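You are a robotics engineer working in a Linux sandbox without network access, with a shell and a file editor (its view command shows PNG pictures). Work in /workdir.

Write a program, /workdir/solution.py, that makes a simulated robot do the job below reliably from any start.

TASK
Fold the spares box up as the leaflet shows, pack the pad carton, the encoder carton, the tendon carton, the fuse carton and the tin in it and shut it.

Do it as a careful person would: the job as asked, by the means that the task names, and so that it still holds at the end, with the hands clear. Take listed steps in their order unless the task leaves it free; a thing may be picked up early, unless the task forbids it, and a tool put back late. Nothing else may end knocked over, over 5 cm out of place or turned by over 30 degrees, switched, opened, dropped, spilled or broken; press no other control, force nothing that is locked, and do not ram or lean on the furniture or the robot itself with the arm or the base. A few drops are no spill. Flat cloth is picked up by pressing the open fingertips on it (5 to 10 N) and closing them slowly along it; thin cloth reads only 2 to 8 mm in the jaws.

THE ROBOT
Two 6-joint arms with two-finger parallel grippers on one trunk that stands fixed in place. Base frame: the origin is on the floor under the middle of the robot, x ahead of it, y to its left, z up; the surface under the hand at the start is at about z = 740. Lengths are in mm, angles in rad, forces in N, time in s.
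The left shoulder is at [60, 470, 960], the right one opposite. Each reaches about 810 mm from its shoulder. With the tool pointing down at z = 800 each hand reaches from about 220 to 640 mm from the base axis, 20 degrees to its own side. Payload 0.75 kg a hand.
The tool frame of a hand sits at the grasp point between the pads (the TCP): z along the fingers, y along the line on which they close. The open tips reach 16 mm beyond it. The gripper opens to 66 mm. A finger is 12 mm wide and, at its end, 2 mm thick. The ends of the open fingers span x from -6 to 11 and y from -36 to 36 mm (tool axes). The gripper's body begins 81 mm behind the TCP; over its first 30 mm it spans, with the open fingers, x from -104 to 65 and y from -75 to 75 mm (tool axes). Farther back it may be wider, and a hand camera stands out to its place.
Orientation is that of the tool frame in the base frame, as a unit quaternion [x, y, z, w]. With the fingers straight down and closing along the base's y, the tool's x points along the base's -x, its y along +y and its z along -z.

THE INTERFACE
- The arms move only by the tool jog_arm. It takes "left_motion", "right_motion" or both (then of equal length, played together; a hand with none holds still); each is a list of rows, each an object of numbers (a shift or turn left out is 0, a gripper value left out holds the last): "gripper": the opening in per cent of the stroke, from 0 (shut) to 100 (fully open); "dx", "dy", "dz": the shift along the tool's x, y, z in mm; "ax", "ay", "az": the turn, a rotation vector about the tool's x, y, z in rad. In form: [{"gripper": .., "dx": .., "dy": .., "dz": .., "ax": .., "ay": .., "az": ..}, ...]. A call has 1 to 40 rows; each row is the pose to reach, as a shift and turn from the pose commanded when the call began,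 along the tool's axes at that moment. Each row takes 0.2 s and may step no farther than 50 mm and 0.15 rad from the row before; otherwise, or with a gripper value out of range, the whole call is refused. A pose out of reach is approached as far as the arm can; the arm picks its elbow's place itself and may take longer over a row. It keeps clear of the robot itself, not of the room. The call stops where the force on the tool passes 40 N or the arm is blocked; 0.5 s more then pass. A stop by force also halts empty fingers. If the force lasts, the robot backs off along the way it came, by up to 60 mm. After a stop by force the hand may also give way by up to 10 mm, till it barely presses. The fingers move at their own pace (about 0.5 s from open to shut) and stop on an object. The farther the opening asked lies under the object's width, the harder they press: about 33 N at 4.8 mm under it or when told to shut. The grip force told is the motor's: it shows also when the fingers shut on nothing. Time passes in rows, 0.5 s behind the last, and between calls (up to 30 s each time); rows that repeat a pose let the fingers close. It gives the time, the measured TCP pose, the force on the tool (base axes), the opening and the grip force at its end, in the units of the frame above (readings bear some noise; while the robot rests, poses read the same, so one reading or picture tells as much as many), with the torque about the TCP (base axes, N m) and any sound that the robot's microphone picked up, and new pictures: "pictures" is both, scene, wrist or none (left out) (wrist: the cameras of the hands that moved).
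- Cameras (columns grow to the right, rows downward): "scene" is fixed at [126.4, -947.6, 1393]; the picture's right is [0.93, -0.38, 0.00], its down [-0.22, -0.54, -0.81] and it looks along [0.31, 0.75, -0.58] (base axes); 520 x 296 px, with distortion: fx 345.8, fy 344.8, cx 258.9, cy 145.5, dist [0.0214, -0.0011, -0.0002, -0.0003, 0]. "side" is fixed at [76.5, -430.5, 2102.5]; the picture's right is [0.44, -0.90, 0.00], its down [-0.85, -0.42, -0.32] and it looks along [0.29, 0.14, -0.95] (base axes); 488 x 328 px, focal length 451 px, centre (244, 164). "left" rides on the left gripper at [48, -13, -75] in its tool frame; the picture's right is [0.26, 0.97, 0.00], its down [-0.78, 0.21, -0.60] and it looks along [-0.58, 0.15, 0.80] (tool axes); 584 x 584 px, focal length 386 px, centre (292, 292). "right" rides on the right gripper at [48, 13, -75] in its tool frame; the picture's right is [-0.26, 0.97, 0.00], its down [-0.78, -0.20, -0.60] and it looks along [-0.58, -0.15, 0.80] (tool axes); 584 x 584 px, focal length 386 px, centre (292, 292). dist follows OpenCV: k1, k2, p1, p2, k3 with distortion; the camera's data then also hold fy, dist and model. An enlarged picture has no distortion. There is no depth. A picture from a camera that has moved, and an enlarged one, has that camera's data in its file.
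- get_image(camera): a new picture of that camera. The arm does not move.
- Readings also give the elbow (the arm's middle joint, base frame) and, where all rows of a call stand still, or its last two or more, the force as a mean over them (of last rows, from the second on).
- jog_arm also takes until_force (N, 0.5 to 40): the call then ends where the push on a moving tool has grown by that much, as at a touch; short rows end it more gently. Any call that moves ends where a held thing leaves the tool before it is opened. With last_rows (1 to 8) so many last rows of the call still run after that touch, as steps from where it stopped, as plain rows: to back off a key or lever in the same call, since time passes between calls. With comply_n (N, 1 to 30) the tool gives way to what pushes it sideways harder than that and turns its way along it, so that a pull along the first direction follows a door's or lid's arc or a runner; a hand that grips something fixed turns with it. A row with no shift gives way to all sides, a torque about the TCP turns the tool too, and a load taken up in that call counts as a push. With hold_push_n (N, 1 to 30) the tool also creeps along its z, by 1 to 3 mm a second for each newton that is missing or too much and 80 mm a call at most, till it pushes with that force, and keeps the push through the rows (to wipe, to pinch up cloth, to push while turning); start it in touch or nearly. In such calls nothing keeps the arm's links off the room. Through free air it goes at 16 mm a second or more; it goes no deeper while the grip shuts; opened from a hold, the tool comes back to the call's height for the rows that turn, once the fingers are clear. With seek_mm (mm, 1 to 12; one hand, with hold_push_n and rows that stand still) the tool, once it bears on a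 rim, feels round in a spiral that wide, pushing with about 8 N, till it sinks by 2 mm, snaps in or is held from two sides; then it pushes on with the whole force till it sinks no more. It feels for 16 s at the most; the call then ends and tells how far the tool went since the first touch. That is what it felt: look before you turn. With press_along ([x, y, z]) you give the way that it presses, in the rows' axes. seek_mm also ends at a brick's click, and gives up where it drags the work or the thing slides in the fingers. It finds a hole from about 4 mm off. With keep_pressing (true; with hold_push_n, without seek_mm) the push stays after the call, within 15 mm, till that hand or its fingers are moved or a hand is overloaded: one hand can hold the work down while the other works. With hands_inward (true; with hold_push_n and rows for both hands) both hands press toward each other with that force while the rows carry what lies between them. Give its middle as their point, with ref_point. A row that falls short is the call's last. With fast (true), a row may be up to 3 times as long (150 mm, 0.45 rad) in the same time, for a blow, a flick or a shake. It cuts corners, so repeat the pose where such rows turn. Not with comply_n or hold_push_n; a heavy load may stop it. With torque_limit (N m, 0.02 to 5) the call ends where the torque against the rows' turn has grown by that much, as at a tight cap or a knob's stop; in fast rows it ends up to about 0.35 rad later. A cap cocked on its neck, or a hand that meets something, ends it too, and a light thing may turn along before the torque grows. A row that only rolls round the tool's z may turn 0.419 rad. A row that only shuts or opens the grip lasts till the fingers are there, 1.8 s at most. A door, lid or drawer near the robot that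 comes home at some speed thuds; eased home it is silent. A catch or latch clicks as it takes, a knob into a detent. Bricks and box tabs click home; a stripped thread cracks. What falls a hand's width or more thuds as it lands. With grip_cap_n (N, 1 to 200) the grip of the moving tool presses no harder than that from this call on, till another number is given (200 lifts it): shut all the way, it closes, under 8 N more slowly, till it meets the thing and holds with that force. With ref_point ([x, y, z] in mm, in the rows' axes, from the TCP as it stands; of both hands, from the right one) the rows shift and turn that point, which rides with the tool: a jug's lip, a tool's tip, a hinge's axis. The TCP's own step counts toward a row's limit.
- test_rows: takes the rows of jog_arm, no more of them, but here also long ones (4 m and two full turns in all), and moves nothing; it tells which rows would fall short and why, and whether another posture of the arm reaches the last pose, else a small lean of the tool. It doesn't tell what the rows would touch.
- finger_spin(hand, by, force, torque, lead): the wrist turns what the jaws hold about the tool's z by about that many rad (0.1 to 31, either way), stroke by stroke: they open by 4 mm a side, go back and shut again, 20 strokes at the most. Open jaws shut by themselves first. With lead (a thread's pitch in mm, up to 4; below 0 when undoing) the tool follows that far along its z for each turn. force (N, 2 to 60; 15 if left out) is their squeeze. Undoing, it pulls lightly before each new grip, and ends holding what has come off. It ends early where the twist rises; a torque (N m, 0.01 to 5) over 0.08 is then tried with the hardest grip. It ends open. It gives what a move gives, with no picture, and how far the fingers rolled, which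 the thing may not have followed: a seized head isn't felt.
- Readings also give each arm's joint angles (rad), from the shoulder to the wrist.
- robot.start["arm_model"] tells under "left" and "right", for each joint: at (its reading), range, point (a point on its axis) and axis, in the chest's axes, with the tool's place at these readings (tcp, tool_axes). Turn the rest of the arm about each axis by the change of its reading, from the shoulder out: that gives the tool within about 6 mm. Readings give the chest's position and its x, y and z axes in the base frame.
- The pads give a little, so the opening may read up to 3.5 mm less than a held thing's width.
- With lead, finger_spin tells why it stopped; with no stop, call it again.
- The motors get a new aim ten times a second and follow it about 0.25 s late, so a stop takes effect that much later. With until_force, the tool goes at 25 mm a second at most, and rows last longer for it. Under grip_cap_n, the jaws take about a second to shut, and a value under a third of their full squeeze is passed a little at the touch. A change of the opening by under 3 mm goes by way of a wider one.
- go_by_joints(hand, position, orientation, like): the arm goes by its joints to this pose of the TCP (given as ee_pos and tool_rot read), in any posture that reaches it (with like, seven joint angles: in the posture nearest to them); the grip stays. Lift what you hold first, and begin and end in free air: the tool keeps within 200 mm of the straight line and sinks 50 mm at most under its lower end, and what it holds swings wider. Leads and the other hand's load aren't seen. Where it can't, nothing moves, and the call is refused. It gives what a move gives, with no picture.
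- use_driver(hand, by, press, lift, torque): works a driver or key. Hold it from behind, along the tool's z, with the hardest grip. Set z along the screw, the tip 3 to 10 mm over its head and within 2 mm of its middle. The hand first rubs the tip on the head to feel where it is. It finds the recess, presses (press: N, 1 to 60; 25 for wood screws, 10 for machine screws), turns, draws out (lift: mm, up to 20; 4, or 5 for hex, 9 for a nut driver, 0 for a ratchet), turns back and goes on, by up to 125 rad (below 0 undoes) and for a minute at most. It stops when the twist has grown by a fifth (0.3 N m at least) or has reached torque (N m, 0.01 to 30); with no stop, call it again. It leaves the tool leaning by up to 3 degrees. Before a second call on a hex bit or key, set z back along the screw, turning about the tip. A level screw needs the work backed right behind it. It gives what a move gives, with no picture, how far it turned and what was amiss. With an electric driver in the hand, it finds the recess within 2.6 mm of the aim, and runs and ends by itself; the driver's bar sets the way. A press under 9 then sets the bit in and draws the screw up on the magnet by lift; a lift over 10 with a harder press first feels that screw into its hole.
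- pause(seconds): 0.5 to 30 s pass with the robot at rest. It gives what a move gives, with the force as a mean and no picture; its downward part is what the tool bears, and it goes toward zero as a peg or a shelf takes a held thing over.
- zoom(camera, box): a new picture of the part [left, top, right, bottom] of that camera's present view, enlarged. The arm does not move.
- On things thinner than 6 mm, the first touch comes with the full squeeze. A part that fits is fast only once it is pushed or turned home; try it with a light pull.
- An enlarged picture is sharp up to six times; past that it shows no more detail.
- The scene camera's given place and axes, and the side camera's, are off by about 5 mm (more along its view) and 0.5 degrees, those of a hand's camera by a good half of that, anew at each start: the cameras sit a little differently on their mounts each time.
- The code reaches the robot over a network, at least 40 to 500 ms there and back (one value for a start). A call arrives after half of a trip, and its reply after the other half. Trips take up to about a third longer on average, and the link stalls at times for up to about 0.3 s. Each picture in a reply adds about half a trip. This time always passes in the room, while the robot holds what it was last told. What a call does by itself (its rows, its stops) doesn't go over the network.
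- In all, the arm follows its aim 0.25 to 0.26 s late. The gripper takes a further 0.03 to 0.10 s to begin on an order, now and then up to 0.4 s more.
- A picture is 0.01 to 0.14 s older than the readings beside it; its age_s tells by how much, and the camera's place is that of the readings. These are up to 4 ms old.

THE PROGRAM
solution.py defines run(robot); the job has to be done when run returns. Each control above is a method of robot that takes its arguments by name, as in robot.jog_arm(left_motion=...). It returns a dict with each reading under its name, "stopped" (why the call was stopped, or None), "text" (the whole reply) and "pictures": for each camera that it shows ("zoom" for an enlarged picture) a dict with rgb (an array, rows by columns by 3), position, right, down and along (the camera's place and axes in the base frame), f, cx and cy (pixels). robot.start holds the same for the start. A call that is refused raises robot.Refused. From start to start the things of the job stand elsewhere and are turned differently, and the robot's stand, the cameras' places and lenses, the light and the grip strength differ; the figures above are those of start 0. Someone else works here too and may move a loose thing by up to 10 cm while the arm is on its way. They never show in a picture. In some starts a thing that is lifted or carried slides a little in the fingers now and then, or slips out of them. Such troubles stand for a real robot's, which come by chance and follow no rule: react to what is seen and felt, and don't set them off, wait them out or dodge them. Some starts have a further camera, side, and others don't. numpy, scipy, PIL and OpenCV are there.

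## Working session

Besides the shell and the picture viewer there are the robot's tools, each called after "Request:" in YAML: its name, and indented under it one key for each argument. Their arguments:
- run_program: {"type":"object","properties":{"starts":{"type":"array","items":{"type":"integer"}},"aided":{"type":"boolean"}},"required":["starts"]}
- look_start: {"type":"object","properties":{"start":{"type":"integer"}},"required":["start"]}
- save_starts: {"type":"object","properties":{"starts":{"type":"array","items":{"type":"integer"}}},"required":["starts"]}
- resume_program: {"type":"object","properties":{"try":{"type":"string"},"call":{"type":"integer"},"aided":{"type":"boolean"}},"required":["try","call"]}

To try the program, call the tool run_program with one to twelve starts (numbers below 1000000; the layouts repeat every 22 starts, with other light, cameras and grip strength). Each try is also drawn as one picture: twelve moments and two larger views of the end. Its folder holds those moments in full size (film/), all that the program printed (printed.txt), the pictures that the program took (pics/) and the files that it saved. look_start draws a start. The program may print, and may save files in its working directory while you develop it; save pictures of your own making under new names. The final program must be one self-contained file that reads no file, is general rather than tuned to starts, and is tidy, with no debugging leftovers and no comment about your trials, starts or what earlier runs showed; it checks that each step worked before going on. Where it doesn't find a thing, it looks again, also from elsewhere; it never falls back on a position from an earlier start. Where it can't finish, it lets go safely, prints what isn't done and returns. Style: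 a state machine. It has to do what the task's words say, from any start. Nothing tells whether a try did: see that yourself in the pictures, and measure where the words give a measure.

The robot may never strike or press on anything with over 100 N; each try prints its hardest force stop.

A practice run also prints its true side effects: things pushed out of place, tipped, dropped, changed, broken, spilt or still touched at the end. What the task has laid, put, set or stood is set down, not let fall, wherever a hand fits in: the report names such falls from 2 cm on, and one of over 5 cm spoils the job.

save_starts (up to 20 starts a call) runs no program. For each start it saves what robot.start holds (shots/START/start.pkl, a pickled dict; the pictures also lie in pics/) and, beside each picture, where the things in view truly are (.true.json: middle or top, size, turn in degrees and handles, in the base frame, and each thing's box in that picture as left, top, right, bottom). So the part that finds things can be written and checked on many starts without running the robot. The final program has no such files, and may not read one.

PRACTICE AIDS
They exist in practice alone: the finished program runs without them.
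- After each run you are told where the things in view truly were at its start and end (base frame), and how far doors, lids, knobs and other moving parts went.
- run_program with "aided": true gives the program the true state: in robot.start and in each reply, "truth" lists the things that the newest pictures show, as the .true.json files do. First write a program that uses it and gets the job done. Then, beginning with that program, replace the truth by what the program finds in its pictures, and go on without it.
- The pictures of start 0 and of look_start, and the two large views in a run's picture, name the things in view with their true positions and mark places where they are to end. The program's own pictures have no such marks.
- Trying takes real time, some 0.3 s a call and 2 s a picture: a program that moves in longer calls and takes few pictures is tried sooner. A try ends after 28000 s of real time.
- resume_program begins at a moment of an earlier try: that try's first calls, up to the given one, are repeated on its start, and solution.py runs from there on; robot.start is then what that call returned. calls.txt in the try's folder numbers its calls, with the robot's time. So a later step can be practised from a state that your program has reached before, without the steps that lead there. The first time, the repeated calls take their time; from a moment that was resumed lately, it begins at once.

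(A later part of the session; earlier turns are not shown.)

```bash
cd /workdir; ls; wc -l src/*.py ex/*.py tools/*.py
```

```text
b
build.py
ex
old
out
pics
runs
shots
solution.py
src
start0
tools
   88 src/a_geom.py
  250 src/b_arm.py
   69 src/c_box.py
  247 src/d_vision.py
   92 src/e_rig.py
   92 src/z_dev.py
   16 ex/cal.py
  239 ex/lib1.py
   11 ex/p1.py
    8 ex/p10.py
   15 ex/p11.py
   10 ex/p12.py
   15 ex/p13.py
   13 ex/p14.py
   13 ex/p14_rimpress.py
    8 ex/p15.py
   18 ex/p2.py
   13 ex/p3.py
   12 ex/p4.py
   19 ex/p5.py
    7 ex/p6.py
   12 ex/p7.py
    7 ex/p8.py
    9 ex/p9.py
   17 tools/cal.py
   30 tools/cal2.py
    4 tools/fake.py
   34 tools/ffit.py
   17 tools/geo.py
   15 tools/id.py
   19 tools/kfit.py
   35 tools/kin.py
   17 tools/lag.py
    5 tools/lay.py
   16 tools/lean.py
    4 tools/lib.py
   22 tools/m2.py
   16 tools/maps.py
   12 tools/mos.py
   18 tools/ov.py
   12 tools/plot.py
   23 tools/rect.py
    7 tools/rl.py
    4 tools/say.py
   18 tools/stiff.py
   12 tools/stiff2.py
   10 tools/summ.py
    7 tools/t1.py
   18 tools/tipchk.py
   16 tools/tips.py
    9 tools/tv.py
    4 tools/txt.py
   64 tools/vis0.py
 1768 total
```

```bash
cd /workdir; cat src/a_geom.py src/b_arm.py src/c_box.py
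```

```text
"""Folds the spares box as its leaflet shows, packs the four cartons and the tin, and shuts it.

Lengths are in mm. A pose is a 4 x 4 matrix; a hand's pose is that of the point midway between
its fingertips. The box frame lies on the table under the middle of the box's floor, with y
toward the front wall and z up.
"""
import re

import cv2
import numpy as np
from scipy.ndimage import map_coordinates
from scipy.spatial.transform import Rotation

X, Y, Z = np.eye(3)
TABLE = 740.0


# ---------------------------------------------------------------- geometry

def vec(*values):
    return np.array(values, float)


def unit(v):
    return v / np.linalg.norm(v, axis=-1, keepdims=True)


def sind(degrees):
    return np.sin(np.radians(degrees))


def cosd(degrees):
    return np.cos(np.radians(degrees))


def wrap(angle):
    return (angle + np.pi) % (2 * np.pi) - np.pi


def rot(rotvec):
    return cv2.Rodrigues(np.asarray(rotvec, float))[0]


def rotvec(matrix):
    return Rotation.from_matrix(matrix).as_rotvec()


def pose(position=(0, 0, 0), axes=np.eye(3)):
    out = np.eye(4)
    out[:3, :3], out[:3, 3] = axes, position
    return out


def turn(axis, angle, point=(0, 0, 0)):
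    """The rigid motion that turns by `angle` (rad) about `axis` through `point`."""
    axes = rot(axis * angle)
    return pose(point - axes @ point, axes)


def hand_pose(position, along, across):
    """A pose with the fingers pointing `along` and closing, as nearly as may be, `across`."""
    z = unit(along)
    y = unit(across - z * (across @ z))
    return pose(position, np.column_stack([np.cross(y, z), y, z]))


def carry(frame, points):
    return np.asarray(points, float) @ frame[:3, :3].T + frame[:3, 3]


def shifted(frame, shift):
    return pose(shift) @ frame


def blend(a, b, share):
    spin = rotvec(a[:3, :3].T @ b[:3, :3])
    return pose(a[:3, 3] + share * (b[:3, 3] - a[:3, 3]), a[:3, :3] @ rot(share * spin))


def apart(a, b):
    """The distance (mm) and the angle (rad) between two poses."""
    return np.linalg.norm(a[:3, 3] - b[:3, 3]), np.linalg.norm(rotvec(a[:3, :3].T @ b[:3, :3]))


class Trouble(Exception):
    """A step did not go as it should."""


# ---------------------------------------------------------------- the arms

TIP = pose((3.6, 0, 16))                                   # the fingertips' middle, seen from the TCP
STROKE = 66.0                                              # the fingers' widest opening
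JOINTS = [0, 1, 3, 4, 5, 6]                                # the readings that are real joints
PLAY = vec(3.0, 15.0, 9.5, 3.0, 4.5, 2.5) * 1e-3           # half of each joint's dead band, rad
SAG = vec(0, 2.3, 1.7, 0, 0, 0) * 1e-3                     # rad per N m of the arm's weight
STIFFNESS = vec(75, 220, 170, 60, 100, 10)                 # N m per rad
JOINT_STEP = vec(0.10, 0.08, 0.11, 0.13, 0.13, 0.25)       # rad per row in free travel
FORWARD = np.column_stack([-Z, Y, X])                      # the tool's axes with a straight wrist


class Arm:
    """One arm's kinematics, and what it was last told.

    Joint vectors are true angles: the motors' readings plus `zero`, which is found from pictures.
    """

    def __init__(self, start, name):
        model = start["arm_model"][name]
        points = np.array(model["point"]) + start["chest position"]
        self.name = name
        self.sign = model["axis"][0][2]
        self.limits = np.array(model["range"])[JOINTS]
        self.shoulder = points[1]
        upper = points[3] - points[1]
        self.upper = np.linalg.norm(upper)
        self.fore = np.linalg.norm(points[5] - points[3])
        self.hand = np.linalg.norm(np.add(model["tcp"], start["chest position"]) - points[5])
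        heading = rot(Z * self.sign * model["at"][0]) @ X
        self.crank = np.arctan2(upper @ heading, upper[2]) - model["at"][1]
        self.zero = np.zeros(6)
        self.bias = np.zeros(6)         # lag that sag and dead band leave unexplained
        self.drive = np.zeros(6)        # the side of its dead band on which each joint is driven
        self.effort = np.zeros(6)       # how far each joint is commanded beyond its goal, to push
        self.told = None                # the TCP pose that the robot takes as commanded
        self.opening = STROKE
        self.read(start)
        self.goal = self.joints

    def read(self, reply):
        self.tcp = pose(reply[self.name + "_ee_pos"],
                        Rotation.from_quat(reply[self.name + "_tool_rot"]).as_matrix())
        self.motors = np.array(reply[self.name + "_joint angles"])[JOINTS]
        self.width = reply[self.name + "_grip_width"]
        for _ in range(2):              # the pose is read more finely than the angles
            tip, axes, points = self.chain(self.motors)
            wanted = self.tcp @ TIP
            jacobian = np.vstack([np.cross(axes, tip[:3, 3] - points).T / 0.1, axes.T / 0.001])
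            miss = np.r_[(wanted - tip)[:3, 3] / 0.1, rotvec(wanted[:3, :3] @ tip[:3, :3].T) / 0.001]
            self.motors += np.linalg.solve(jacobian.T @ jacobian + np.eye(6) / 0.001 ** 2, jacobian.T @ miss)

    @property
    def joints(self):
        return self.motors + self.zero

    @property
    def pose(self):
        return self.fk(self.joints)

    @property
    def aimed(self):
        return self.fk(self.goal)

    def chain(self, q):
        """The hand's pose, and each joint's axis and a point on it."""
        base = rot(Z * self.sign * q[0])
        elbow = self.shoulder + base @ rot(Y * (q[1] + self.crank)) @ Z * self.upper
        fore = base @ rot(Y * (q[1] + q[2] - np.pi / 2))
        wrist = elbow + fore[:, 0] * self.fore
        bent = fore @ rot(X * self.sign * q[3]) @ rot(Y * q[4])
        tip = pose(wrist + bent[:, 0] * self.hand, bent @ rot(X * self.sign * q[5]) @ FORWARD) @ TIP
        axes = np.array([Z * self.sign, base[:, 1], base[:, 1], fore[:, 0] * self.sign,
                         bent[:, 1], bent[:, 0] * self.sign])
        return tip, axes, np.array([self.shoulder, self.shoulder, elbow, wrist, wrist, wrist])

    def fk(self, q):
        return self.chain(q)[0]

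    def ik(self, tip, margin=0.03):
        """The joints for a hand pose, elbow up and wrist bent down; None where it is out of reach."""
        reach = carry(tip, -TIP[:3, 3] - Z * self.hand) - self.shoulder
        span = np.linalg.norm(reach)
        if not 150 < span < self.upper + self.fore - 4:
            return None
        heading = np.arctan2(reach[1], reach[0])
        lift = np.arccos((self.upper ** 2 + span ** 2 - self.fore ** 2) / (2 * self.upper * span))
        bend = np.arccos((span ** 2 - self.upper ** 2 - self.fore ** 2) / (2 * self.upper * self.fore))
        q1 = np.arccos(reach[2] / span) - lift - self.crank
        q2 = bend + self.crank
        m = (rot(Z * heading) @ rot(Y * (q1 + q2 - np.pi / 2))).T @ tip[:3, :3] @ FORWARD.T
        q = vec(self.sign * heading, q1, q2, self.sign * np.arctan2(m[1, 0], -m[2, 0]),
                np.arccos(np.clip(m[0, 0], -1, 1)), self.sign * np.arctan2(m[0, 1], m[0, 2]))
        motors = q - self.zero
        inside = (motors > self.limits[:, 0] + margin).all() and (motors < self.limits[:, 1] - margin).all()
        return q if inside and q[4] > 0.2 else None

    def solve(self, tip):
        q = self.ik(tip, margin=0.0)
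        if q is None:
            raise Trouble(f"the {self.name} hand can't reach {np.round(tip[:3, 3])}")
        return q

    def sag(self, q):
        """How far the arm's weight turns each joint from its command."""
        tip, axes, points = self.chain(q)
        shoulder, elbow, wrist = points[1:4]
        outer = 0.73 * (0.3 * elbow + 0.7 * wrist) + 0.72 * (0.55 * wrist + 0.45 * tip[:3, 3])
        inner = 0.8 * (0.28 * shoulder + 0.72 * elbow)
        lever = np.cross(axes[1], Z) * 9.81e-3
        return SAG * vec(0, (inner + outer - 2.25 * shoulder) @ lever, (outer - 1.45 * elbow) @ lever, 0, 0, 0)

    def command(self, q):
        """The TCP pose to command so that the joints come to rest at q."""
        drive = np.clip(self.drive + self.effort / PLAY * 6, -1, 1)
        return self.fk(q - self.zero - self.sag(q) - self.bias + PLAY * drive + self.effort) @ pose(-TIP[:3, 3])

    def pushing(self, q, force, point):
        """The effort with which the hand, at the joints q, exerts the force at the point."""
        _, axes, pivots = self.chain(q)
        return np.cross(axes, point - pivots) @ force * 1e-3 / STIFFNESS

    def line(self, poses, speed, spin):
        """Joint vectors, one a row, that lead from the last goal straight through the poses."""
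        out, here, q = [], self.aimed, self.goal
        for there in poses:
            length, angle = apart(here, there)
            count = max(1, int(np.ceil(max(length / speed, angle / spin) * 5 - 1e-6)))
            for i in range(1, count + 1):
                following = self.solve(blend(here, there, i / count))
                if np.abs(following - q).max() > 1.0:
                    raise Trouble(f"the {self.name} wrist would have to flip")
                out += self.sweep(q, following)
                q = following
            here = there
        return out

    def track(self, steps):
        """Rows for (pose, opening) or (pose, opening, force, point at which the hand exerts it)."""
        rows = []
        for there, opening, *push in steps:
            q = self.solve(there)
            rows.append((q, opening, self.pushing(q, *push) if push else np.zeros(6)))
        return rows

    @staticmethod
    def sweep(start, end):
        """Joint vectors, one a row, that lead evenly from start to end."""
        count = max(1, int(np.ceil(np.abs((end - start) / JOINT_STEP).max())))
        return list(start + np.outer(np.arange(1, count + 1) / count, end - start))


class Hands:
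    """Moves the arms, making up for their joints' sag and dead band."""

    def __init__(self, robot):
        self.robot = robot
        self.left, self.right = Arm(robot.start, "left"), Arm(robot.start, "right")
        self.reply = robot.start

    def call(self, control, **arguments):
        self.reply = getattr(self.robot, control)(**arguments)
        for arm in (self.left, self.right):
            if arm.name + "_ee_pos" in self.reply:
                arm.read(self.reply)
        return self.reply

    def anchor(self, arm):
        """Makes the commanded pose known, by commanding the pose that the arm is in."""
        arm.goal, arm.drive, arm.effort = arm.joints, np.zeros(6), np.zeros(6)
        arm.told = arm.command(arm.goal)
        try:
            self.call("go_by_joints", hand=arm.name, position=arm.told[:3, 3].tolist(),
                      orientation=Rotation.from_matrix(arm.told[:3, :3]).as_quat().tolist())
        except self.robot.Refused:
            pass

    def play(self, tracks, free=True, loose=False, **options):
        """Plays {arm: [(joints, opening, effort), ...]} row by row; `free` tells that nothing is touched."""
        length = max(map(len, tracks.values()))
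        steps = {}
        for arm, track in tracks.items():
            if arm.told is None:
                self.anchor(arm)
            last = arm.joints if free else arm.goal
            steps[arm] = []
            for q, opening, arm.effort in track + [track[-1]] * (length - len(track)):
                arm.drive = np.clip(arm.drive + (q - last) / 0.002, -1, 1)
                steps[arm].append((arm.command(q), opening))
                last = q
            arm.goal, arm.opening, _ = track[-1]
        rows = {arm: [] for arm in tracks}
        for i in range(length):
            before = {arm: rows[arm][-1][0] if i else arm.told for arm in tracks}
            parts = int(max(max(np.divide(apart(before[arm], steps[arm][i][0]), (48, 0.145))) for arm in tracks)) + 1
            for arm in tracks:
                target, opening = steps[arm][i]
                rows[arm] += [(blend(before[arm], target, k / parts), opening) for k in range(1, parts + 1)]
        total, first = len(next(iter(rows.values()))), 0
        while first < total:
            motion = {}
            for arm in tracks:
                chunk = rows[arm][first:first + 40]
                origin = np.linalg.inv(arm.told)
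                motion[arm.name + "_motion"] = [self.row(origin @ target, opening) for target, opening in chunk]
                arm.told = chunk[-1][0]
            reply = self.call("jog_arm", **motion, **options)
            fault = reply["stopped"] or "out of reach" * ("out of reach" in reply["text"])
            if not fault:
                first += 40
                continue
            if not (loose and "held thing" in fault):
                for arm in tracks:
                    arm.told, arm.goal = None, arm.joints
                raise Trouble(fault)
            first += int(re.search(r"row (\d+)", fault)[1]) - 1
            for arm in tracks:
                planned = arm.goal, arm.drive, arm.effort
                self.anchor(arm)
                arm.goal, arm.drive, arm.effort = planned
                rows[arm].insert(first, (blend(arm.told, rows[arm][first][0], 0.5), rows[arm][first][1]))
            total += 1

    @staticmethod
    def row(step, opening):
        values = [*step[:3, 3], *rotvec(step[:3, :3]), np.clip(100 * opening / STROKE, 0, 100)]
        return dict(zip(("dx", "dy", "dz", "ax", "ay", "az", "gripper"), map(float, values)))

    def move(self, arm, poses, opening=None, speed=120.0, spin=0.6, free=True, **options):
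        """Leads one hand straight through the poses, at `speed` mm and `spin` rad a second at most."""
        opening = arm.opening if opening is None else opening
        self.play({arm: [(q, opening, np.zeros(6)) for q in arm.line(poses, speed, spin)]}, free, **options)

    def follow(self, arm, steps, **options):
        """Leads one hand, in touch with its work, through (pose, opening[, force, point]), one a row."""
        self.play({arm: arm.track(steps)}, False, **options)

    def settle(self, arm, within=0.8, tries=4):
        """In free air, corrects the hand until it is that near its goal."""
        for _ in range(tries):
            miss = arm.joints - arm.goal
            if apart(arm.pose, arm.aimed)[0] < within and np.abs(miss).max() < 0.012:
                break
            arm.bias += 0.5 * np.clip(miss, -0.012, 0.012) * (np.abs(arm.drive) > 0.9)
            self.play({arm: [(arm.goal, arm.opening, arm.effort)]})

    def grip(self, arm, opening, **options):
        self.play({arm: [(arm.goal, opening, arm.effort)] * 2}, False, **options)


# ---------------------------------------------------------------- the box's shape

CARD = 2.5                      # thickness


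def both_halves(half):
    return half + [(-x, y) for x, y in half[::-1]]


def make_panels():
    """name: (parent, a point of the crease, the way out from it, outline), as the blank lies flat."""
    panels = {
        "floor": (None, (0, 0), Y, both_halves([(81.4, 86.6), (81.4, -86.7)])),
        "front": ("floor", (0, 86.6), Y, both_halves([(83, 137.6), (83, 86.6)])),
        "rim": ("front", (0, 137.6), Y, both_halves([(78.8, 144.4), (78.8, 137.6)])),
        "inner": ("rim", (0, 144.4), Y, both_halves([(27, 193.5), (28.5, 196.6), (61.5, 196.6), (63, 193.5),
                                                     (76, 193.5), (78.8, 144.4)])),
        "back": ("floor", (0, -86.7), -Y, both_halves([(81.5, -86.7), (81.5, -137.5)])),
        "lid": ("back", (0, -137.5), -Y, both_halves([(77.5, -137.5), (77.5, -301.3)])),
        "flap": ("lid", (0, -301.3), -Y, both_halves([(72.3, -301.3), (60.5, -344.3)])),
    }
    side = [(81.4, 84.1), (132.5, 84.1), (132.5, -84.1), (81.4, -84.1)]
    ear = [(84.8, 142.4), (120.8, 142.4), (130.8, 122.7), (130.8, 83.2), (84.8, 83.2)]
    wing = [(77.5, -144.3), (86, -146.3), (94, -151.5), (103, -161), (111.5, -174.5), (120.2, -191.7),
            (120.2, -278), (77.5, -294.3)]
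    for s in (1, -1):
        panels["side", s] = ("floor", (81.4 * s, 0), X * s, [(x * s, y) for x, y in side])
        for e in (1, -1):
            panels["ear", s, e] = (("side", s), (0, 83.2 * e), Y * e, [(x * s, y * e) for x, y in ear])
        panels["wing", s] = ("lid", (76.4 * s, 0), X * s, [(x * s, y) for x, y in wing])
    return {name: (parent, vec(*point, CARD / 2), way, np.array([(x, y, CARD / 2) for x, y in outline]))
            for name, (parent, point, way, outline) in panels.items()}


PANELS = make_panels()
CREASES = list(PANELS)[1:]


def edge_samples(outline, step=4.0):
    """Points along a panel's outline, and the outward direction at each."""
    points, outward = [], []
    for a, b in zip(outline, np.roll(outline, -1, axis=0)):
        length = np.linalg.norm(b - a)
        if length >= 8:
            normal = np.cross(b - a, Z) / length
            normal *= np.sign(normal @ (a - outline.mean(axis=0)))
            for s in np.linspace(2.5, length - 2.5, max(2, int(length / step))):
                points.append(a + (b - a) * s / length)
                outward.append(normal)
    return np.array(points), np.array(outward)


SAMPLES = {name: edge_samples(panel[3]) for name, panel in PANELS.items()}


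def folded(angles, floor=np.eye(4)):
    """Where each panel is carried when the creases are at these angles (degrees; flat if left out)."""
    frames = {"floor": floor}
    for name in CREASES:
        parent, point, way, _ = PANELS[name]
        frames[name] = frames[parent] @ turn(np.cross(way, Z), np.radians(angles.get(name, 0.0)), point)
    return frames


def lineage(name):
    """The creases between a panel and the floor."""
    return [] if name == "floor" else [name] + lineage(PANELS[name][0])
```

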